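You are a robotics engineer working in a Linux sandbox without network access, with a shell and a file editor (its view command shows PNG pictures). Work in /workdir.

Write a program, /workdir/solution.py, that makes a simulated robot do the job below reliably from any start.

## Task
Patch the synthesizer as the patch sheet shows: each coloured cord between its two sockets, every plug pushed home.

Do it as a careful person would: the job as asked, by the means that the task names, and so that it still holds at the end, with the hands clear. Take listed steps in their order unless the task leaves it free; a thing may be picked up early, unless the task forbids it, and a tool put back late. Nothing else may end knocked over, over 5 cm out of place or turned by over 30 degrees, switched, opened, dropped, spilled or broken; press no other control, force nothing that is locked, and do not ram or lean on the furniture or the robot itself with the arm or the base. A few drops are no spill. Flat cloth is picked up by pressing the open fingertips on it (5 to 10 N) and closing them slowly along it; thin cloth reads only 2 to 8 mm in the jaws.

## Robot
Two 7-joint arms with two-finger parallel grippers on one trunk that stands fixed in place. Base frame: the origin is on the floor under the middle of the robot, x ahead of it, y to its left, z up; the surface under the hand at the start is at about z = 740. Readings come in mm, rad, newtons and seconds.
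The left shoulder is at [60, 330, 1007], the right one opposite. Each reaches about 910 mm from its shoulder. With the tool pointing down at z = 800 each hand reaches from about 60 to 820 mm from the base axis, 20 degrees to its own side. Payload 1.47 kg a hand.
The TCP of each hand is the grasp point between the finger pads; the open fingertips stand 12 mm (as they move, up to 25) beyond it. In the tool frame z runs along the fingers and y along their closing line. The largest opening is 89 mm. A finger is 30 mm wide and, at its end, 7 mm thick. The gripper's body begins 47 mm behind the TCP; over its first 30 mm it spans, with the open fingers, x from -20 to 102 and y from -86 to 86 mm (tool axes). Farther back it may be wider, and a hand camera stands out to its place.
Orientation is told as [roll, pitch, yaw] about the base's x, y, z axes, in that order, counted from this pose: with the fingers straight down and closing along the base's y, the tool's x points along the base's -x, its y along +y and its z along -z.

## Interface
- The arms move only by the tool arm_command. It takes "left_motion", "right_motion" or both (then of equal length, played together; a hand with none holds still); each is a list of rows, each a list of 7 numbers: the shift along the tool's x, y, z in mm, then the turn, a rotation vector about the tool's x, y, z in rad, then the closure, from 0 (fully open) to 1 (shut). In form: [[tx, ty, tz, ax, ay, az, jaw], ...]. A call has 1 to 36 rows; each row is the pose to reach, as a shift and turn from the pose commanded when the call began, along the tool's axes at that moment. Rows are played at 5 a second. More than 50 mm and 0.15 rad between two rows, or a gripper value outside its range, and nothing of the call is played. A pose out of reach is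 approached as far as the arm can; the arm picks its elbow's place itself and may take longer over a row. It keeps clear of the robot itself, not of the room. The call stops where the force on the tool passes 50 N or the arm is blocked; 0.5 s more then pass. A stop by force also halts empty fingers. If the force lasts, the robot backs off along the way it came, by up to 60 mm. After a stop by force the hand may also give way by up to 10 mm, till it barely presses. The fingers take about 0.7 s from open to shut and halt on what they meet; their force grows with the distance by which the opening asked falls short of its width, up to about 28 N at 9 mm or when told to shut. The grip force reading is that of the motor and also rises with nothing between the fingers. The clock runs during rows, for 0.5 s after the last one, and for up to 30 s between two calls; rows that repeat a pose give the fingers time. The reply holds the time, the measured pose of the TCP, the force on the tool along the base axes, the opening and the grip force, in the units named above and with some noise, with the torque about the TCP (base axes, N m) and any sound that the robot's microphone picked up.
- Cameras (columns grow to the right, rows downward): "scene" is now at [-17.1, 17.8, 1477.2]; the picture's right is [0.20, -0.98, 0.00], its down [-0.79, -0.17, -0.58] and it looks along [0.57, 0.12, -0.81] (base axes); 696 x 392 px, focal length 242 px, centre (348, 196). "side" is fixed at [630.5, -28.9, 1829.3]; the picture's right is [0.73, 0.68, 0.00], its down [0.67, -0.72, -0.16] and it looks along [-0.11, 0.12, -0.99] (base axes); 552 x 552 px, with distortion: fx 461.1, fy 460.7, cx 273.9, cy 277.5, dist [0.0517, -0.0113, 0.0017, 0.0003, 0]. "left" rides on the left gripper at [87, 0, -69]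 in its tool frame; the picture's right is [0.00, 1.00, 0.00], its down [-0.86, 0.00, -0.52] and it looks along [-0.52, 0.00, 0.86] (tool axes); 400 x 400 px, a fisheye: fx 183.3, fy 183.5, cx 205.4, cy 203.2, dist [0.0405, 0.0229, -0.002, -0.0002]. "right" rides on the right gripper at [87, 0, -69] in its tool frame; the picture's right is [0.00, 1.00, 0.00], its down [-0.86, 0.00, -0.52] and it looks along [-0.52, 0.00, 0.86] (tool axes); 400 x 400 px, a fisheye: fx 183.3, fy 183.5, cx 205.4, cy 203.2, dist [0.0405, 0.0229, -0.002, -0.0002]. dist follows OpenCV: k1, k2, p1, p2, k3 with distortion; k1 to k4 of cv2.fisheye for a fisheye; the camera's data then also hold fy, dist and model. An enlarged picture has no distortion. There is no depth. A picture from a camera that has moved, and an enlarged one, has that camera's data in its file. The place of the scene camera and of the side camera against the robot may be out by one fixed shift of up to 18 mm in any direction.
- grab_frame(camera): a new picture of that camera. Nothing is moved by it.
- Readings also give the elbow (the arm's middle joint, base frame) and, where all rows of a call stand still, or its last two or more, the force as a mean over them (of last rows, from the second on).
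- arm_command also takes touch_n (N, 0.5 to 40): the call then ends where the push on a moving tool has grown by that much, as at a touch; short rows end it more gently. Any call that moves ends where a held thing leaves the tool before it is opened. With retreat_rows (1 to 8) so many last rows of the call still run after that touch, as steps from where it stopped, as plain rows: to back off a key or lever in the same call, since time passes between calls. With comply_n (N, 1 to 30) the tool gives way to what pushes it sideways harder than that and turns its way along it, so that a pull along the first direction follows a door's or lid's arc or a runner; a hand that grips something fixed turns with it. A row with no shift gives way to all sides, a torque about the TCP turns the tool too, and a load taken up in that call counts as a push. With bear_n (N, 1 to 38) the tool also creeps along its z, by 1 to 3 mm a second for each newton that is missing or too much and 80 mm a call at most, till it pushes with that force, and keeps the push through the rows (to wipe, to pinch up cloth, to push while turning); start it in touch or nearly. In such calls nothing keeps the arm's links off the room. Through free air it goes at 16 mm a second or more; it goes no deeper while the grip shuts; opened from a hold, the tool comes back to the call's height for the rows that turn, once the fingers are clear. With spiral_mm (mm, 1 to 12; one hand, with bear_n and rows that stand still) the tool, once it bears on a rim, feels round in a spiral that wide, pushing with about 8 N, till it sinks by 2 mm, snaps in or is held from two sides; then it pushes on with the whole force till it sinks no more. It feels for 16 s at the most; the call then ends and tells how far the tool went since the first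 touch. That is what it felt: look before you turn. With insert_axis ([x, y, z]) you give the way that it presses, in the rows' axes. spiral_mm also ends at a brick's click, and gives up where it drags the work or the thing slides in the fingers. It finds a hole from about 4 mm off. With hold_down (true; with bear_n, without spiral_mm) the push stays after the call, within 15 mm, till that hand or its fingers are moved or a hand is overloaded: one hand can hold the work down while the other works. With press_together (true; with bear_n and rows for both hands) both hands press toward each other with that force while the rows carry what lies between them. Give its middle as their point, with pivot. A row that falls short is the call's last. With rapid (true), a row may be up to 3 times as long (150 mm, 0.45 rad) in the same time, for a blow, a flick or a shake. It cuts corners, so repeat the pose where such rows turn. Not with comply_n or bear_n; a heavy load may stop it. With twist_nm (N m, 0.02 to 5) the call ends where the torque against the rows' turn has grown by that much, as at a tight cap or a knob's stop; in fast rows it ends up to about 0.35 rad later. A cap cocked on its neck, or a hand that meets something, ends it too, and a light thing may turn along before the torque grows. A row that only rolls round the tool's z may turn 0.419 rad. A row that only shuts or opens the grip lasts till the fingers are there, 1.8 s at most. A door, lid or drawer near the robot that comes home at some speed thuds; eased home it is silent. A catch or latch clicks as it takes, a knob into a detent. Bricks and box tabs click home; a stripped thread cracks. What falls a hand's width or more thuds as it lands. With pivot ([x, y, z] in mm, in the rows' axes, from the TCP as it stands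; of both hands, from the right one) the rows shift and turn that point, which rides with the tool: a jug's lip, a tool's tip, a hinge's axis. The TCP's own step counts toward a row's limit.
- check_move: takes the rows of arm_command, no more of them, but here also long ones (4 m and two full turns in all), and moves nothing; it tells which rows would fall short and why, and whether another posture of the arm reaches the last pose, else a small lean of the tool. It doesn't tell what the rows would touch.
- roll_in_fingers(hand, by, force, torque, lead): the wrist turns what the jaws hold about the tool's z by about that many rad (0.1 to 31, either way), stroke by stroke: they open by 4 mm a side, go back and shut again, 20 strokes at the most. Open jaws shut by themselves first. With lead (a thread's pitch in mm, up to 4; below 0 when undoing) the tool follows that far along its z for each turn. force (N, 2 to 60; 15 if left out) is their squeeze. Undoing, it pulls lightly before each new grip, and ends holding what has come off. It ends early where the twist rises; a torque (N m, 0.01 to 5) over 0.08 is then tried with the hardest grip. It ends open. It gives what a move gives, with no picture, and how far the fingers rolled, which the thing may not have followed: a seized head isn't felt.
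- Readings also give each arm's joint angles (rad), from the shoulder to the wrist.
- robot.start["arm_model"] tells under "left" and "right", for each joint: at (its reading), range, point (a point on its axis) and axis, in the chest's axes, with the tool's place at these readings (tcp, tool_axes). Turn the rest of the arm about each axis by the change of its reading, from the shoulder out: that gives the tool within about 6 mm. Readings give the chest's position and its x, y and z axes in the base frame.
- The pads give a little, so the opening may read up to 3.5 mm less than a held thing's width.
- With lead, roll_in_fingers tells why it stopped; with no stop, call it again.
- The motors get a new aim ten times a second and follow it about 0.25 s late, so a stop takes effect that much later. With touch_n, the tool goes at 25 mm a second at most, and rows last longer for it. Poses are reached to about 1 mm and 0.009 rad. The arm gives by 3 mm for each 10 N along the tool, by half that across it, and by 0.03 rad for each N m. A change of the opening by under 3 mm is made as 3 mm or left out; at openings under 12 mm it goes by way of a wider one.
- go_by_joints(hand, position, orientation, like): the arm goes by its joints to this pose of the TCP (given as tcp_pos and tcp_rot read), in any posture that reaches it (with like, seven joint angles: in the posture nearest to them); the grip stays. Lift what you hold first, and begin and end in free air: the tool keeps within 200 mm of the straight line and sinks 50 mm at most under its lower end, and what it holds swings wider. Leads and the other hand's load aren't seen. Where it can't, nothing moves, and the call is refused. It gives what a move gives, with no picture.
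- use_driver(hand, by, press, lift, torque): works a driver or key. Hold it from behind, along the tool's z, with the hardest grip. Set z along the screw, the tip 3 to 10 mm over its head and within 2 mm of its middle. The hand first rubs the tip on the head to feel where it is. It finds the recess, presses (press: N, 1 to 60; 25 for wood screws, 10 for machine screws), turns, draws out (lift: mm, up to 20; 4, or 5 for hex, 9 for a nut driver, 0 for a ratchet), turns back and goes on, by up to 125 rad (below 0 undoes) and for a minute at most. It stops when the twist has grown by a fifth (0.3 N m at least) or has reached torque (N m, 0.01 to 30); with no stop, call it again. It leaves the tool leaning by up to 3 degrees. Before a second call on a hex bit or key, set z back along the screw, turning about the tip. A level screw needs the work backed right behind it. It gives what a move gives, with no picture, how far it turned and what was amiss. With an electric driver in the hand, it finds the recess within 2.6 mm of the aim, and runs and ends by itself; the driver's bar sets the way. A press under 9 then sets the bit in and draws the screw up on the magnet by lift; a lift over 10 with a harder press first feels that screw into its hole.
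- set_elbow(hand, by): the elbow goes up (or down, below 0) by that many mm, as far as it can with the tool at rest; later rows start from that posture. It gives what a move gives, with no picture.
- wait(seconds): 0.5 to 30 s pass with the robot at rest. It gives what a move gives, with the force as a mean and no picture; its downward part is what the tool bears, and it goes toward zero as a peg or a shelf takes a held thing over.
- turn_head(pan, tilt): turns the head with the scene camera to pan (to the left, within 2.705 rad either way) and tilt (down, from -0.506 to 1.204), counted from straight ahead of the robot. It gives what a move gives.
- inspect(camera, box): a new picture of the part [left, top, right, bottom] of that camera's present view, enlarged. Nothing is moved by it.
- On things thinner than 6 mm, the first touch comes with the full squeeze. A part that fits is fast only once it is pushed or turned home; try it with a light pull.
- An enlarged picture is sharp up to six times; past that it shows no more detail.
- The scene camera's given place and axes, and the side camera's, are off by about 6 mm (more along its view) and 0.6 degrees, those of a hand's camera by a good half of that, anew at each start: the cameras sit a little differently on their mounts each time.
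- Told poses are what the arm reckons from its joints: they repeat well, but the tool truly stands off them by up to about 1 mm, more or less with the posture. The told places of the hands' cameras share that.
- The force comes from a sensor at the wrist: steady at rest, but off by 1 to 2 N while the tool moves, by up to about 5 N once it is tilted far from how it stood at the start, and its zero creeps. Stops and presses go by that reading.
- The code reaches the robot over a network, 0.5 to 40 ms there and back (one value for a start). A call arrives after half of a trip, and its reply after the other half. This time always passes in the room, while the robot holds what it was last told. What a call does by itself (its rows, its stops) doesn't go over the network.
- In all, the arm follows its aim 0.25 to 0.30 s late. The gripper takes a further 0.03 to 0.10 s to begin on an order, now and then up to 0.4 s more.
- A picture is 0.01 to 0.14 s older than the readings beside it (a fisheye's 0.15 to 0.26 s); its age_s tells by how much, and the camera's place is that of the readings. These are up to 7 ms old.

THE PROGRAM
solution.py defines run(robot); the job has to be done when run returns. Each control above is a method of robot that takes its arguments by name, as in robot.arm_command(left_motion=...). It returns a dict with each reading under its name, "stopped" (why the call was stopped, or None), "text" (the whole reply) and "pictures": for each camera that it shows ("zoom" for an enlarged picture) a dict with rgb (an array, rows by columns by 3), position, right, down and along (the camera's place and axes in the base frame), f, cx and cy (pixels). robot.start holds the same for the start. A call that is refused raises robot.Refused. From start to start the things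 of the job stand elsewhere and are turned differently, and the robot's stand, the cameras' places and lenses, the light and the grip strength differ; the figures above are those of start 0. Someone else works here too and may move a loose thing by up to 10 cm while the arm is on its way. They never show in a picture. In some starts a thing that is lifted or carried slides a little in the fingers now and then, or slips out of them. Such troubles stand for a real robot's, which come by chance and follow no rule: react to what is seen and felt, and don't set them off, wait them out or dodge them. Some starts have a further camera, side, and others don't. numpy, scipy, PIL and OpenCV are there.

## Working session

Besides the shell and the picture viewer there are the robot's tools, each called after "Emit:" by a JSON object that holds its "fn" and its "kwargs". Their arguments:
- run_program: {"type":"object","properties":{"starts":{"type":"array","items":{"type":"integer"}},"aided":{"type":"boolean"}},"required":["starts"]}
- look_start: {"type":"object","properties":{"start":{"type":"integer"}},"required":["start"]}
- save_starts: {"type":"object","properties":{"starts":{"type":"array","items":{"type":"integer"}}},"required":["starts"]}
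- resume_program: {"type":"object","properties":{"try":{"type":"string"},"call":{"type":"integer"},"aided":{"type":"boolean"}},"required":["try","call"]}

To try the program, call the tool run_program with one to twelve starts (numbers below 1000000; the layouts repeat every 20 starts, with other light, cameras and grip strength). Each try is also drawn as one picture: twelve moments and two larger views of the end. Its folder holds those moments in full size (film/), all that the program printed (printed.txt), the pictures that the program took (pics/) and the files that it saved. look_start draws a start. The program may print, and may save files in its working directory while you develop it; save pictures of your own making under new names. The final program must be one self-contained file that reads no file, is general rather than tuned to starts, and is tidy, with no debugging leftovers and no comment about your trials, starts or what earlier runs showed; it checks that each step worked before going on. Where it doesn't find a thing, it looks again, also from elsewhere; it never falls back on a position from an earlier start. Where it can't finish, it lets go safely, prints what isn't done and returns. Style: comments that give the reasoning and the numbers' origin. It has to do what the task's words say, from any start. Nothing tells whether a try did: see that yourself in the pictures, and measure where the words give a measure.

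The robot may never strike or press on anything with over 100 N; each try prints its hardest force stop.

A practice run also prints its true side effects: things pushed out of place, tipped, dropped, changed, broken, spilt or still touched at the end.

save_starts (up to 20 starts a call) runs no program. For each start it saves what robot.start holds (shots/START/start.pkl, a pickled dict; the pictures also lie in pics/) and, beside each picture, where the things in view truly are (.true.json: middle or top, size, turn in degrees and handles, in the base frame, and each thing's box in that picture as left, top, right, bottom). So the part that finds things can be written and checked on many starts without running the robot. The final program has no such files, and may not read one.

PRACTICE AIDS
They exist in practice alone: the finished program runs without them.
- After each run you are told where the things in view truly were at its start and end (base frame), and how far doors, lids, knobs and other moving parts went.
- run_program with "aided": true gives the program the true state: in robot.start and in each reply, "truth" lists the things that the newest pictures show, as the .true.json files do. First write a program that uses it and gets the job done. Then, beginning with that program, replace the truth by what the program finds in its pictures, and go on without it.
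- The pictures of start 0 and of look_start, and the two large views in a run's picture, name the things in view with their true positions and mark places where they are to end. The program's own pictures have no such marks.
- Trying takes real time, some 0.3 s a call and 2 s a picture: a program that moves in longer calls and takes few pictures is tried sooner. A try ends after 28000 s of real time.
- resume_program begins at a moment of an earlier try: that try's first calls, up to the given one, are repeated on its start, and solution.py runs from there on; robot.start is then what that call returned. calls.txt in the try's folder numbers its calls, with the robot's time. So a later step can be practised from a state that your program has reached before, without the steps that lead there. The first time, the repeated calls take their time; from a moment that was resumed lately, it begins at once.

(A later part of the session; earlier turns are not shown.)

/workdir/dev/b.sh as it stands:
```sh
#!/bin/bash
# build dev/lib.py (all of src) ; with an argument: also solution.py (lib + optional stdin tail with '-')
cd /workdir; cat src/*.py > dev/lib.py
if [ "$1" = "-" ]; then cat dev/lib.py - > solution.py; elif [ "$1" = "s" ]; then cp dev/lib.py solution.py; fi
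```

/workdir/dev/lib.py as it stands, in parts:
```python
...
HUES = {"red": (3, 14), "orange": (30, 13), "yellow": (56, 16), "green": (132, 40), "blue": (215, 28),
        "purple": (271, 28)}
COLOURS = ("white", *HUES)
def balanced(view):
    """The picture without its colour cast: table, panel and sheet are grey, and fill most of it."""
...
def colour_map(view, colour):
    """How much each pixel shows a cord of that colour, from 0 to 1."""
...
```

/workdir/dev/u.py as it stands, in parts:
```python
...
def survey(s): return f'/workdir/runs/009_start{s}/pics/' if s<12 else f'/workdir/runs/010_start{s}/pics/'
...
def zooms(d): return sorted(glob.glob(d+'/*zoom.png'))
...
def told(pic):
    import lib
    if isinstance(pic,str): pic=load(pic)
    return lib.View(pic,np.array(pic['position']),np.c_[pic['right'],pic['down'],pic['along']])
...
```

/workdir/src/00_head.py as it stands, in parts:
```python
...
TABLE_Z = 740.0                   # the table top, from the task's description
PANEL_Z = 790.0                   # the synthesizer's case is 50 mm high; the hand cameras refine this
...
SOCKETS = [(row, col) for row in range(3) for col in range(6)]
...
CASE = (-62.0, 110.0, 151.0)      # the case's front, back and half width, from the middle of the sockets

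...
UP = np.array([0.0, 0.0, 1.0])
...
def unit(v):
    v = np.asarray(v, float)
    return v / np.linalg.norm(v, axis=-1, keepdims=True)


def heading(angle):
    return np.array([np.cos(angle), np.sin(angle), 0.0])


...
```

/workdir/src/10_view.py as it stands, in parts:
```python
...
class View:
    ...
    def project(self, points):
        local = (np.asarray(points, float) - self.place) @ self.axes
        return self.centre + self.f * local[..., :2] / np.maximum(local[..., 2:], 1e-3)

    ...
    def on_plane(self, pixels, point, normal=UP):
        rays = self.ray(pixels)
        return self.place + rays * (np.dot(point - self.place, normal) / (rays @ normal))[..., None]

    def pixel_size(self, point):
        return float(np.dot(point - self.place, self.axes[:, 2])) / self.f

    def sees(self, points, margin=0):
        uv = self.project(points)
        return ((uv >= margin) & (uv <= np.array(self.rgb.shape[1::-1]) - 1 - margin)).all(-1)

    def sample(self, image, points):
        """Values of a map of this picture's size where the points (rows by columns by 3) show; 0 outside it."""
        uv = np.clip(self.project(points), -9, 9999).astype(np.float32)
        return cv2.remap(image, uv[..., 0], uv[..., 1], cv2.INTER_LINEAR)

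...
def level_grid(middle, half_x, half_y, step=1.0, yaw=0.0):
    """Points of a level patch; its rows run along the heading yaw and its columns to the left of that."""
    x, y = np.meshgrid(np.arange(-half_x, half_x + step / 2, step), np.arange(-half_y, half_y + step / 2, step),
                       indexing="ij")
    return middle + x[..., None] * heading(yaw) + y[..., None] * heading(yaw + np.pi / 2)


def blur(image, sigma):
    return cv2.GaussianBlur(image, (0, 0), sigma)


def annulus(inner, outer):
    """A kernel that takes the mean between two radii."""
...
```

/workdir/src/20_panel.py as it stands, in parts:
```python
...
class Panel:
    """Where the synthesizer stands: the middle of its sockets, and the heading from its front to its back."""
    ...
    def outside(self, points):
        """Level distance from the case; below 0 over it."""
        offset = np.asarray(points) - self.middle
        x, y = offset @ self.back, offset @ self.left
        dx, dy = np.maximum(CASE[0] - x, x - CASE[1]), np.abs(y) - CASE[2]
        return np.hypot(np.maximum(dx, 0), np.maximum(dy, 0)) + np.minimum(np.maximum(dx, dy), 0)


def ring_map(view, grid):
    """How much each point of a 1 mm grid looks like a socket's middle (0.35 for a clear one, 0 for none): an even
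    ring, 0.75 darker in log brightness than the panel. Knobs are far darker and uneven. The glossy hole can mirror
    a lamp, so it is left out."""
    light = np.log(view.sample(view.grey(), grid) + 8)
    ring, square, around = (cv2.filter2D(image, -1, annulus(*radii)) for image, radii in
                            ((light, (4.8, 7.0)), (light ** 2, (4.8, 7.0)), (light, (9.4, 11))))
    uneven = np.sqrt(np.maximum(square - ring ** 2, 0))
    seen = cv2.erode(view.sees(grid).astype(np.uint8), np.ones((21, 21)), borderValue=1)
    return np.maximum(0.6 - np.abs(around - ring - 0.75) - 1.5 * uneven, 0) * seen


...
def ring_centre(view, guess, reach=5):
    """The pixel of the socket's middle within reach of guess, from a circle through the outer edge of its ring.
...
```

View /workdir/dev/a.png

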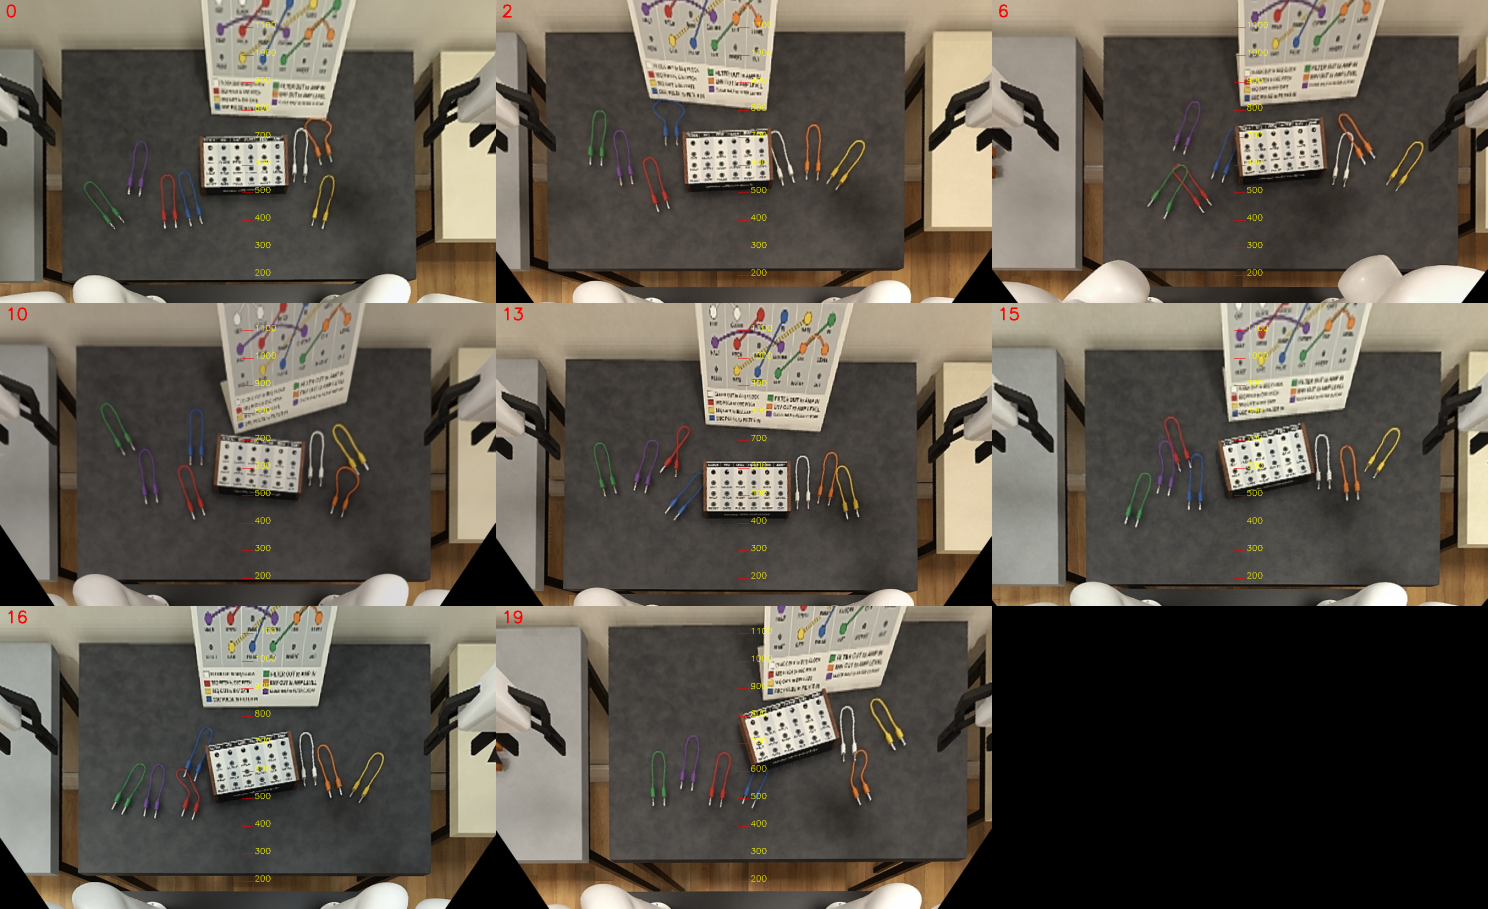

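```bash
cd /workdir && python3 - <<'E'
p='src/20_panel.py'; s=open(p).read()
s=s.replace('''

def ring_map(''','''
    def hides(self, view, points, margin):
        """Whether the case, grown by margin, stands between the camera and these points of the table."""
        pixels = view.project(points)
        heights = np.linspace(TABLE_Z, PANEL_Z + margin, 4)
        return np.any([self.outside(view.on_plane(pixels, z * UP)) < margin for z in heights], 0)


def ring_map(''',1)
s+='''def rings_in(view, panel):
    """The sockets whose rings show clearly, each with its pixel."""
    found = {s: ring_centre(view, panel.socket(*s), 6) for s in SOCKETS}
    return {s: pixel for s, pixel in found.items() if pixel is not None}


def print_map(view, grid):
    """The panel's dark print as seen from above, whatever the light."""
    step = np.linalg.norm(grid[0, 1] - grid[0, 0])
    light = np.log(view.sample(blur(view.grey(), 0.4 * step / view.pixel_size(grid.mean((0, 1))) + 0.3), grid) + 20)
    seen = cv2.erode(view.sees(grid).astype(np.uint8), np.ones((7, 7)))
    return np.clip(blur(light, 1.2 / step) - blur(light, 6 / step), -0.3, 0.3) * seen


def face_grid(panel, margin, step):
    return level_grid(panel.middle + (CASE[0] + CASE[1]) / 2 * panel.back, (CASE[1] - CASE[0]) / 2 + margin,
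                      CASE[2] + margin, step, panel.yaw)


def track_panel(view, panel, face, reach, swing):
    """Where the face, a print_map of the empty panel at 2 mm, is now: within reach mm and swing rad of panel.
    Labels and rim tell the columns apart even when plugs, cords and fingers cover half of it. Also gives the match."""
    best = (-1.0, panel)
    for yaw in panel.yaw + np.arange(-swing, swing + 0.01, 0.025):
        turned = Panel(panel.middle, yaw)
        match = cv2.matchTemplate(print_map(view, face_grid(turned, reach, 2.0)), face, cv2.TM_CCORR)
        i, j = np.unravel_index(match.argmax(), match.shape)
        if match[i, j] > best[0]:
            best = (match[i, j], Panel(panel.middle + (2 * i - reach) * turned.back + (2 * j - reach) * turned.left, yaw))
    return best[1], float(best[0] / np.sum(face ** 2))


'''
open(p,'w').write(s)
p='src/00_head.py'; s=open(p).read(); s=s.replace("(-62.0, 110.0, 151.0)","(-62.0, 110.0, 152.0)"); open(p,'w').write(s)
E
cat > src/40_sheet.py <<'E'
# ---------------------------------------------------------------------------------------------------- sheet and table

# The sheet, measured in the head camera's pictures: 420 x 300 mm, leaning back, with the sockets drawn as a lattice.
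SHEET_HALF, SHEET_HEIGHT, SHEET_LEAN = 210.0, 300.0, 0.54
MARKS = np.array([((2.5 - col) * 65.0, 219.0 - 48.0 * row) for row, col in SOCKETS])


class Sheet:
    """Where the patch sheet stands: the middle of its lower edge, and the heading that it leans to."""

    def __init__(self, foot, yaw):
        self.foot, self.yaw, self.left = np.array(foot, float), yaw, heading(yaw + np.pi / 2)
        self.up = np.cos(SHEET_LEAN) * UP + np.sin(SHEET_LEAN) * heading(yaw)

    def marks(self):
        return self.foot + MARKS[:, :1] * self.left + MARKS[:, 1:] * self.up

    def distance(self, points):
        offset = points - self.foot
        nearest = (np.clip(offset @ self.left, -SHEET_HALF, SHEET_HALF)[..., None] * self.left
                   + np.clip(offset @ self.up, 0, SHEET_HEIGHT)[..., None] * self.up)
        return np.linalg.norm(offset - nearest, axis=-1)

    def hides(self, view, points, margin):
        return self.distance(view.on_plane(view.project(points), self.foot, np.cross(self.left, self.up))) < margin


def disc(radius):
    n = max(1, int(round(radius)))
    return cv2.getStructuringElement(cv2.MORPH_ELLIPSE, (2 * n + 1, 2 * n + 1))


def read_sheet(view, near):
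    """The sheet's place and the two sockets of each colour, or None unless every cord has just two.
    A socket is drawn as a disc of 10 mm radius in its cord's colour, or as a grey dot of 4.5 mm if it stays empty."""
    mm = 1 / view.pixel_size(near + 150 * UP)
    discs = {c: cv2.erode(colour_map(view, c), disc(4.5 * mm)) for c in HUES}  # the drawn cords are thinner than this
    light = np.log(view.grey() + 8)
    around = cv2.erode(light, (annulus(7 * mm, 8.5 * mm) > 1e-3).astype(np.uint8))
    dots = cv2.dilate(np.clip((around - blur(light, 1.5 * mm)) / 0.3, 0, 1), disc(3 * mm))
    marked = blur(cv2.dilate(np.max([dots, *discs.values()], 0), disc(2 * mm)), 3 * mm)
    feet = level_grid(near, 220, 330, 5.0).reshape(-1, 1, 3)
    best = (0, None)
    for yaw in np.arange(-0.8, 0.8, 0.04):
        total = view.sample(marked, feet + Sheet(np.zeros(3), yaw).marks()).sum(1)
        if total.max() > best[0]:
            best = (total.max(), Sheet(feet[total.argmax(), 0], yaw))
    if best[0] < 8:
        return None
    sheet = best[1]
    patch = {colour: [] for colour in COLOURS}
    for socket, mark in zip(SOCKETS, sheet.marks()):
        shares = {name: view.sample(cv2.dilate(share, disc(6 * mm)), mark[None, None])[0, 0]
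                  for name, share in (*discs.items(), (None, dots))}
        name = max(shares, key=shares.get)
        if shares[name] < 0.5:
            patch["white"].append(socket)
        elif name:
            patch[name].append(socket)
    patch = {colour: sockets for colour, sockets in patch.items() if sockets}
    return (sheet, patch) if patch and all(len(sockets) == 2 for sockets in patch.values()) else None


def find_table(view, panel):
    """The table top's outline: the rectangle around the even grey that surrounds the synthesizer."""
    grid = level_grid(np.array([panel.middle[0], panel.middle[1], TABLE_Z]), 600, 1000, 4.0)
    rgb = view.sample(balanced(view), grid)
    value = rgb.max(2)
    level = np.median(value[np.abs(panel.outside(grid) - 80) < 50])
    grey = (value > 0.55 * level) & (value < 1.6 * level) & (rgb.min(2) > 0.82 * value)
    labels = cv2.connectedComponents(cv2.morphologyEx(grey.astype(np.uint8), cv2.MORPH_OPEN, disc(4)))[1]
    top = np.isin(labels, np.setdiff1d(labels[panel.outside(grid) < 60], [0]))
    return cv2.boxPoints(cv2.minAreaRect(grid[top][:, :2].astype(np.float32)))


def inside(outline, points):
    """How far the points lie inside a rectangle given by its corners."""
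    middle = outline.mean(0)
    sides = np.array([outline[1] - outline[0], outline[2] - outline[1]])
    return (np.linalg.norm(sides, axis=1) / 2 - np.abs((np.asarray(points)[..., :2] - middle) @ unit(sides).T)).min(-1)


E
dev/b.sh; cd dev; cat > t17.py <<'E'
from u import *; from lib import *; import time
ref=None
for s in range(20):
    Z=zooms(survey(s)); P=find_panel(told(Z[2]),[630,-50],220,330); t=time.time()
    r=read_sheet(told(Z[3]),np.array([830,-30,740.])); t=time.time()-t
    if r and ref is None: ref=r[1]; print(ref)
    T=find_table(told(sorted(glob.glob(survey(s)+'00[1-9]_scene.png'))[0]),P)
    face=print_map(told(Z[2]),face_grid(P,0,2.)); t2=time.time(); o=''
    for k in (0,1):
        Q,m=track_panel(told(Z[k]),Panel(P.middle+[60,-50,0],P.yaw+.21),face,120,.6); o+=' %s %.2f m%.2f'%((Q.middle-P.middle)[:2].round(),Q.yaw-P.yaw,m)
    print(s,r and (r[0].foot[:2],round(r[0].yaw,2),r[1]==ref),'%.1fs'%t,T.min(0).round(),(T.max(0)-T.min(0)).round(),o,'%.1f'%(time.time()-t2))
E
python3 t17.py
```

```text
{'white': [(0, 0), (0, 1)], 'red': [(0, 2), (1, 1)], 'orange': [(1, 4), (1, 5)], 'yellow': [(0, 4), (2, 1)], 'green': [(0, 5), (2, 3)], 'blue': [(0, 3), (2, 2)], 'purple': [(1, 0), (1, 3)]}
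0 (array([775., -80.]), np.float64(-0.04), True) 1.3s [ 178. -610.] [ 844. 1284.]  [0. 0.] 0.01 m0.46 [-2.  0.] 0.01 m0.42 1.6
1 (array([760., -70.]), np.float64(0.12), True) 1.6s [ 180. -690.] [ 859. 1305.]  [1. 1.] 0.01 m0.34 [-1. -2.] 0.01 m0.55 1.9
2 (array([825., 130.]), np.float64(-0.12), True) 1.4s [ 213. -593.] [ 878. 1326.]  [-1.  0.] -0.01 m0.57 [1. 1.] -0.01 m0.29 1.9
3 (array([905.,  30.]), np.float64(0.12), True) 1.5s [ 275. -650.] [ 879. 1305.]  [0. 0.] 0.01 m0.39 [ 1. -0.] -0.01 m0.39 2.0
4 (array([755.,  20.]), np.float64(-0.16), True) 1.7s [ 184. -630.] [ 860. 1300.]  [-1.  1.] -0.01 m0.48 [-0. -1.] 0.01 m0.41 2.3
5 (array([870., -75.]), np.float64(-0.16), True) 1.5s [ 290. -654.] [ 852. 1296.]  [0. 0.] 0.01 m0.43 [-2.  0.] 0.01 m0.43 2.3
6 (array([ 835., -215.]), np.float64(0.08), True) 1.5s [ 217. -796.] [ 852. 1296.]  [ 8. 16.] -0.01 m0.05 [ 0. -0.] 0.01 m0.86 1.8
7 (array([880.,  70.]), np.float64(-0.04), True) 1.8s [ 242. -593.] [ 900. 1332.]  [-0. -1.] 0.01 m0.64 [-0. -1.] 0.01 m0.20 2.3
8 (array([885., -50.]), np.float64(0.2), True) 1.4s [ 279. -734.] [ 869. 1304.]  [ 1. -0.] 0.01 m0.19 [-1. -0.] 0.01 m0.62 1.9
9 (array([ 885., -105.]), np.float64(-0.08), True) 1.7s [ 269. -737.] [ 868. 1312.]  [0. 0.] 0.01 m0.20 [0. 0.] 0.01 m0.63 3.6
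10 (array([ 785., -160.]), np.float64(0.28), True) 1.7s [ 192. -668.] [ 856. 1295.]  [ 0. -0.] 0.01 m0.28 [-2. -0.] 0.01 m0.55 2.2
11 (array([855.,  65.]), np.float64(0.0), True) 1.5s [ 273. -667.] [ 894. 1339.]  [ 1. -0.] 0.01 m0.39 [-1.  0.] 0.01 m0.43 2.2
12 (array([795.,  70.]), np.float64(0.04), True) 1.4s [ 224. -706.] [ 851. 1302.]  [-1.  0.] -0.01 m0.28 [-1. -1.] 0.01 m0.56 1.9
13 (array([745., -70.]), np.float64(-0.08), True) 1.6s [ 156. -632.] [ 844. 1288.]  [-1.  1.] -0.01 m0.44 [-0. -1.] 0.01 m0.45 1.9
14 (array([845.,  25.]), np.float64(0.0), True) 1.6s [ 254. -644.] [ 858. 1305.]  [0. 0.] 0.01 m0.41 [ 1. -0.] -0.01 m0.40 2.0
15 (array([ 795., -175.]), np.float64(0.12), True) 1.6s [ 175. -733.] [ 860. 1299.]  [ 1. -0.] 0.01 m0.14 [-1. -1.] 0.01 m0.69 1.8
16 (array([835., -45.]), np.float64(0.0), True) 1.6s [ 220. -668.] [ 866. 1286.]  [-1.  1.] -0.01 m0.42 [-0. -1.] 0.01 m0.49 1.9
17 (array([925., -10.]), np.float64(-0.08), True) 1.6s [ 283. -701.] [ 880. 1324.]  [ 1. -0.] 0.01 m0.26 [-1.  0.] 0.01 m0.58 1.9
18 (array([815.,  -5.]), np.float64(0.0), True) 1.5s [ 214. -680.] [ 875. 1314.]  [1. 0.] 0.01 m0.30 [-1.  0.] 0.01 m0.55 1.9
19 None 1.5s [ 273. -818.] [ 873. 1312.]  [65. 32.] -0.24 m0.02 [-0.  0.] 0.01 m0.90 1.7
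```

```bash
cd /workdir && ls && wc -l src/*.py && cat dev/b.sh
```

```text
dev
pics
runs
shots
solution.py
src
start0
   75 src/00_head.py
   65 src/10_view.py
  118 src/20_panel.py
  125 src/30_plugs.py
   82 src/40_sheet.py
   81 src/50_arm.py
  124 src/55_body.py
  670 total
#!/bin/bash
# build dev/lib.py (all of src) ; with an argument: also solution.py (lib + optional stdin tail with '-')
cd /workdir; cat src/*.py > dev/lib.py
if [ "$1" = "-" ]; then cat dev/lib.py - > solution.py; elif [ "$1" = "s" ]; then cp dev/lib.py solution.py; fi
```

```bash
cd /workdir && cat src/00_head.py src/10_view.py src/20_panel.py
```

```text
"""Patch the synthesizer as its patch sheet shows.

A plug lies flat but has to go in upright, between other plugs, so it is handed over: one hand (the picker) pinches
the pin and turns the plug tip down; the other (the setter) takes the body from behind, closing at right angles to
the picker, which centres the plug both ways, and pushes it into the socket until it snaps.
Lengths are in mm and angles in rad, in the base frame unless said otherwise.
"""
import copy
import itertools

import cv2
import numpy as np
from scipy import ndimage, optimize
from scipy.spatial.transform import Rotation

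TABLE_Z = 740.0                   # the table top, from the task's description
PANEL_Z = 790.0                   # the synthesizer's case is 50 mm high; the hand cameras refine this
ROW_PITCH, COL_PITCH = 37.0, 46.0  # 3 x 6 sockets, measured with the hand cameras; row 0 is at the back, column 0 left
SOCKETS = [(row, col) for row in range(3) for col in range(6)]
RING_R = 8.3                      # a socket shows as a dark hole in a grey ring
CASE = (-62.0, 110.0, 152.0)      # the case's front, back and half width, from the middle of the sockets

# A plug along its axis, counted from its middle toward the tip: strain relief, body, pin.
TAIL, BODY_BACK, BODY_FRONT, TIP = -35.0, -25.0, 5.0, 35.0
BODY_R, PIN_R = 7.0, 3.2

UP = np.array([0.0, 0.0, 1.0])
HANDS = ("left", "right")
OTHER = {"left": "right", "right": "left"}
SIDE = {"left": 1.0, "right": -1.0}


class Trouble(Exception):
    """A step did not work; the message says what was seen or felt."""


# ---------------------------------------------------------------------------------------------------- geometry

def unit(v):
    v = np.asarray(v, float)
    return v / np.linalg.norm(v, axis=-1, keepdims=True)


def heading(angle):
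    return np.array([np.cos(angle), np.sin(angle), 0.0])


def azimuth(v):
    return float(np.arctan2(v[1], v[0]))


def wrap(angle):
    return (angle + np.pi) % (2 * np.pi) - np.pi


def turn(rotvec):
    return Rotation.from_rotvec(rotvec).as_matrix()


def rotvec(matrix):
    return Rotation.from_matrix(matrix).as_rotvec()


def axes(z, x):
    """Tool axes as columns, with z as given and x as near to the given one as it can be."""
    z = unit(z)
    x = unit(x - z * np.dot(x, z))
    return np.column_stack([x, np.cross(z, x), z])


def distance_to_segment(points, start, end):
    share = np.clip((points - start) @ (end - start) / np.sum((end - start) ** 2), 0, 1)
    return np.linalg.norm(points - start - share[..., None] * (end - start), axis=-1)


# ---------------------------------------------------------------------------------------------------- pictures

class View:
    """An enlarged (pinhole) picture, with the camera's place and its axes: right, down and along as columns."""

    def __init__(self, picture, place, camera_axes):
        self.picture, self.place, self.axes = picture, place, camera_axes
        self.rgb = np.asarray(picture["rgb"], np.float32)
        self.f = float(picture["f"])
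        self.centre = np.array([picture["cx"], picture["cy"]], float)
        self.maps = {}

    def fixed(self, fix):
        """The same picture with the camera shifted and turned in its own axes."""
        other = copy.copy(self)
        other.place, other.axes = self.place + self.axes @ fix[:3], self.axes @ turn(fix[3:])
        return other

    def project(self, points):
        local = (np.asarray(points, float) - self.place) @ self.axes
        return self.centre + self.f * local[..., :2] / np.maximum(local[..., 2:], 1e-3)

    def ray(self, pixels):
        flat = (np.asarray(pixels, float) - self.centre) / self.f
        return unit(np.concatenate([flat, np.ones_like(flat[..., :1])], -1) @ self.axes.T)

    def on_plane(self, pixels, point, normal=UP):
        rays = self.ray(pixels)
        return self.place + rays * (np.dot(point - self.place, normal) / (rays @ normal))[..., None]

    def pixel_size(self, point):
        return float(np.dot(point - self.place, self.axes[:, 2])) / self.f

    def sees(self, points, margin=0):
        uv = self.project(points)
        return ((uv >= margin) & (uv <= np.array(self.rgb.shape[1::-1]) - 1 - margin)).all(-1)

    def sample(self, image, points):
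        """Values of a map of this picture's size where the points (rows by columns by 3) show; 0 outside it."""
        uv = np.clip(self.project(points), -9, 9999).astype(np.float32)
        return cv2.remap(image, uv[..., 0], uv[..., 1], cv2.INTER_LINEAR)

    def grey(self):
        return self.rgb.mean(2)


def level_grid(middle, half_x, half_y, step=1.0, yaw=0.0):
    """Points of a level patch; its rows run along the heading yaw and its columns to the left of that."""
    x, y = np.meshgrid(np.arange(-half_x, half_x + step / 2, step), np.arange(-half_y, half_y + step / 2, step),
                       indexing="ij")
    return middle + x[..., None] * heading(yaw) + y[..., None] * heading(yaw + np.pi / 2)


def blur(image, sigma):
    return cv2.GaussianBlur(image, (0, 0), sigma)


def annulus(inner, outer):
    """A kernel that takes the mean between two radii."""
    n = int(np.ceil(outer))
    r = np.hypot(*np.mgrid[-n:n + 1, -n:n + 1])
    kernel = np.clip(outer + 0.5 - r, 0, 1) * np.clip(r - inner + 0.5, 0, 1)
    return (kernel / kernel.sum()).astype(np.float32)


# ---------------------------------------------------------------------------------------------------- synthesizer

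class Panel:
    """Where the synthesizer stands: the middle of its sockets, and the heading from its front to its back."""

    def __init__(self, middle, yaw):
        self.middle, self.yaw = np.array(middle, float), float(yaw)
        self.back, self.left = heading(yaw), heading(yaw + np.pi / 2)

    def socket(self, row, col):
        return self.middle + (1 - row) * ROW_PITCH * self.back + (2.5 - col) * COL_PITCH * self.left

    def sockets(self):
        return np.array([self.socket(*s) for s in SOCKETS])

    def outside(self, points):
        """Level distance from the case; below 0 over it."""
        offset = np.asarray(points) - self.middle
        x, y = offset @ self.back, offset @ self.left
        dx, dy = np.maximum(CASE[0] - x, x - CASE[1]), np.abs(y) - CASE[2]
        return np.hypot(np.maximum(dx, 0), np.maximum(dy, 0)) + np.minimum(np.maximum(dx, dy), 0)

    def hides(self, view, points, margin):
        """Whether the case, grown by margin, stands between the camera and these points of the table."""
        pixels = view.project(points)
        heights = np.linspace(TABLE_Z, PANEL_Z + margin, 4)
        return np.any([self.outside(view.on_plane(pixels, z * UP)) < margin for z in heights], 0)


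def ring_map(view, grid):
    """How much each point of a 1 mm grid looks like a socket's middle (0.35 for a clear one, 0 for none): an even
    ring, 0.75 darker in log brightness than the panel. Knobs are far darker and uneven. The glossy hole can mirror
    a lamp, so it is left out."""
    light = np.log(view.sample(view.grey(), grid) + 8)
    ring, square, around = (cv2.filter2D(image, -1, annulus(*radii)) for image, radii in
                            ((light, (4.8, 7.0)), (light ** 2, (4.8, 7.0)), (light, (9.4, 11))))
    uneven = np.sqrt(np.maximum(square - ring ** 2, 0))
    seen = cv2.erode(view.sees(grid).astype(np.uint8), np.ones((21, 21)), borderValue=1)
    return np.maximum(0.6 - np.abs(around - ring - 0.75) - 1.5 * uneven, 0) * seen


def find_panel(view, middle, half_x, half_y, least=14):
    """The best fit of the whole socket grid, or None when too few sockets show."""
    grid = level_grid(np.array([middle[0], middle[1], PANEL_Z]), half_x, half_y)
    rings = ring_map(view, grid)
    # Wide peaks forgive the few mm by which an uncalibrated view is stretched.
    wide = np.pad(blur(cv2.dilate(rings, np.ones((5, 5))), 1.2), 130)
    rows, cols = rings.shape
    best = (0, None)
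    for yaw in np.arange(-1.0, 1.0, 0.02):
        offsets = np.rint(Panel(np.zeros(3), yaw).sockets()[:, :2]).astype(int) + 130
        total = sum(wide[i:i + rows, j:j + cols] for i, j in offsets)
        if total.max() > best[0]:
            peak = np.unravel_index(total.argmax(), total.shape)
            count = sum(wide[i + peak[0], j + peak[1]] > 0.12 for i, j in offsets)
            best = (total.max(), Panel(grid[peak], yaw) if count >= least else None)
    return best[1]


def ring_centre(view, guess, reach=5):
    """The pixel of the socket's middle within reach of guess, from a circle through the outer edge of its ring.
    None unless over half of that edge is seen."""
    grid = level_grid(guess, reach + 13, reach + 13)
    near = ring_map(view, grid)[13:-13, 13:-13]
    if near.max() < 0.08:
        return None
    middle = grid[13:-13, 13:-13][np.unravel_index(near.argmax(), near.shape)]
    spokes = np.array([heading(a) for a in np.arange(48) * np.pi / 24])
    radii = np.arange(RING_R - 2.6, RING_R + 2.6, 0.1)
    smooth = max(2.0, 6 * view.pixel_size(guess))
    for _ in range(2):
        profile = view.sample(view.grey(), middle + spokes[:, None] * radii[:, None])
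        rise = ndimage.gaussian_filter1d(profile, smooth, axis=1, order=1, mode="nearest")
        edge = radii[rise.argmax(1)]
        good = rise.max(1) > 0.5 * np.median(rise.max(1))
        model = np.column_stack([spokes[:, :2], np.ones(len(spokes))])
        fit = np.array([0, 0, np.median(edge)])
        for limit in (1.5, 0.8, 0.4, 0.3):
            keep = good & (np.abs(edge - model @ fit) < limit)
            if keep.sum() < 8:
                return None
            fit = np.linalg.lstsq(model[keep], edge[keep], rcond=None)[0]
        middle = middle + [fit[0], fit[1], 0]
    return view.project(middle) if keep.sum() > 26 and abs(fit[2] - RING_R) < 0.9 else None


def rings_in(view, panel):
    """The sockets whose rings show clearly, each with its pixel."""
    found = {s: ring_centre(view, panel.socket(*s), 6) for s in SOCKETS}
    return {s: pixel for s, pixel in found.items() if pixel is not None}


def print_map(view, grid):
    """The panel's dark print as seen from above, whatever the light."""
    step = np.linalg.norm(grid[0, 1] - grid[0, 0])
    light = np.log(view.sample(blur(view.grey(), 0.4 * step / view.pixel_size(grid.mean((0, 1))) + 0.3), grid) + 20)
    seen = cv2.erode(view.sees(grid).astype(np.uint8), np.ones((7, 7)))
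    return np.clip(blur(light, 1.2 / step) - blur(light, 6 / step), -0.3, 0.3) * seen


def face_grid(panel, margin, step):
    return level_grid(panel.middle + (CASE[0] + CASE[1]) / 2 * panel.back, (CASE[1] - CASE[0]) / 2 + margin,
                      CASE[2] + margin, step, panel.yaw)


def track_panel(view, panel, face, reach, swing):
    """Where the face, a print_map of the empty panel at 2 mm, is now: within reach mm and swing rad of panel.
    Labels and rim tell the columns apart even when plugs, cords and fingers cover half of it. Also gives the match."""
    best = (-1.0, panel)
    for yaw in panel.yaw + np.arange(-swing, swing + 0.01, 0.025):
        turned = Panel(panel.middle, yaw)
        match = cv2.matchTemplate(print_map(view, face_grid(turned, reach, 2.0)), face, cv2.TM_CCORR)
        i, j = np.unravel_index(match.argmax(), match.shape)
        if match[i, j] > best[0]:
            best = (match[i, j], Panel(panel.middle + (2 * i - reach) * turned.back + (2 * j - reach) * turned.left, yaw))
    return best[1], float(best[0] / np.sum(face ** 2))
```

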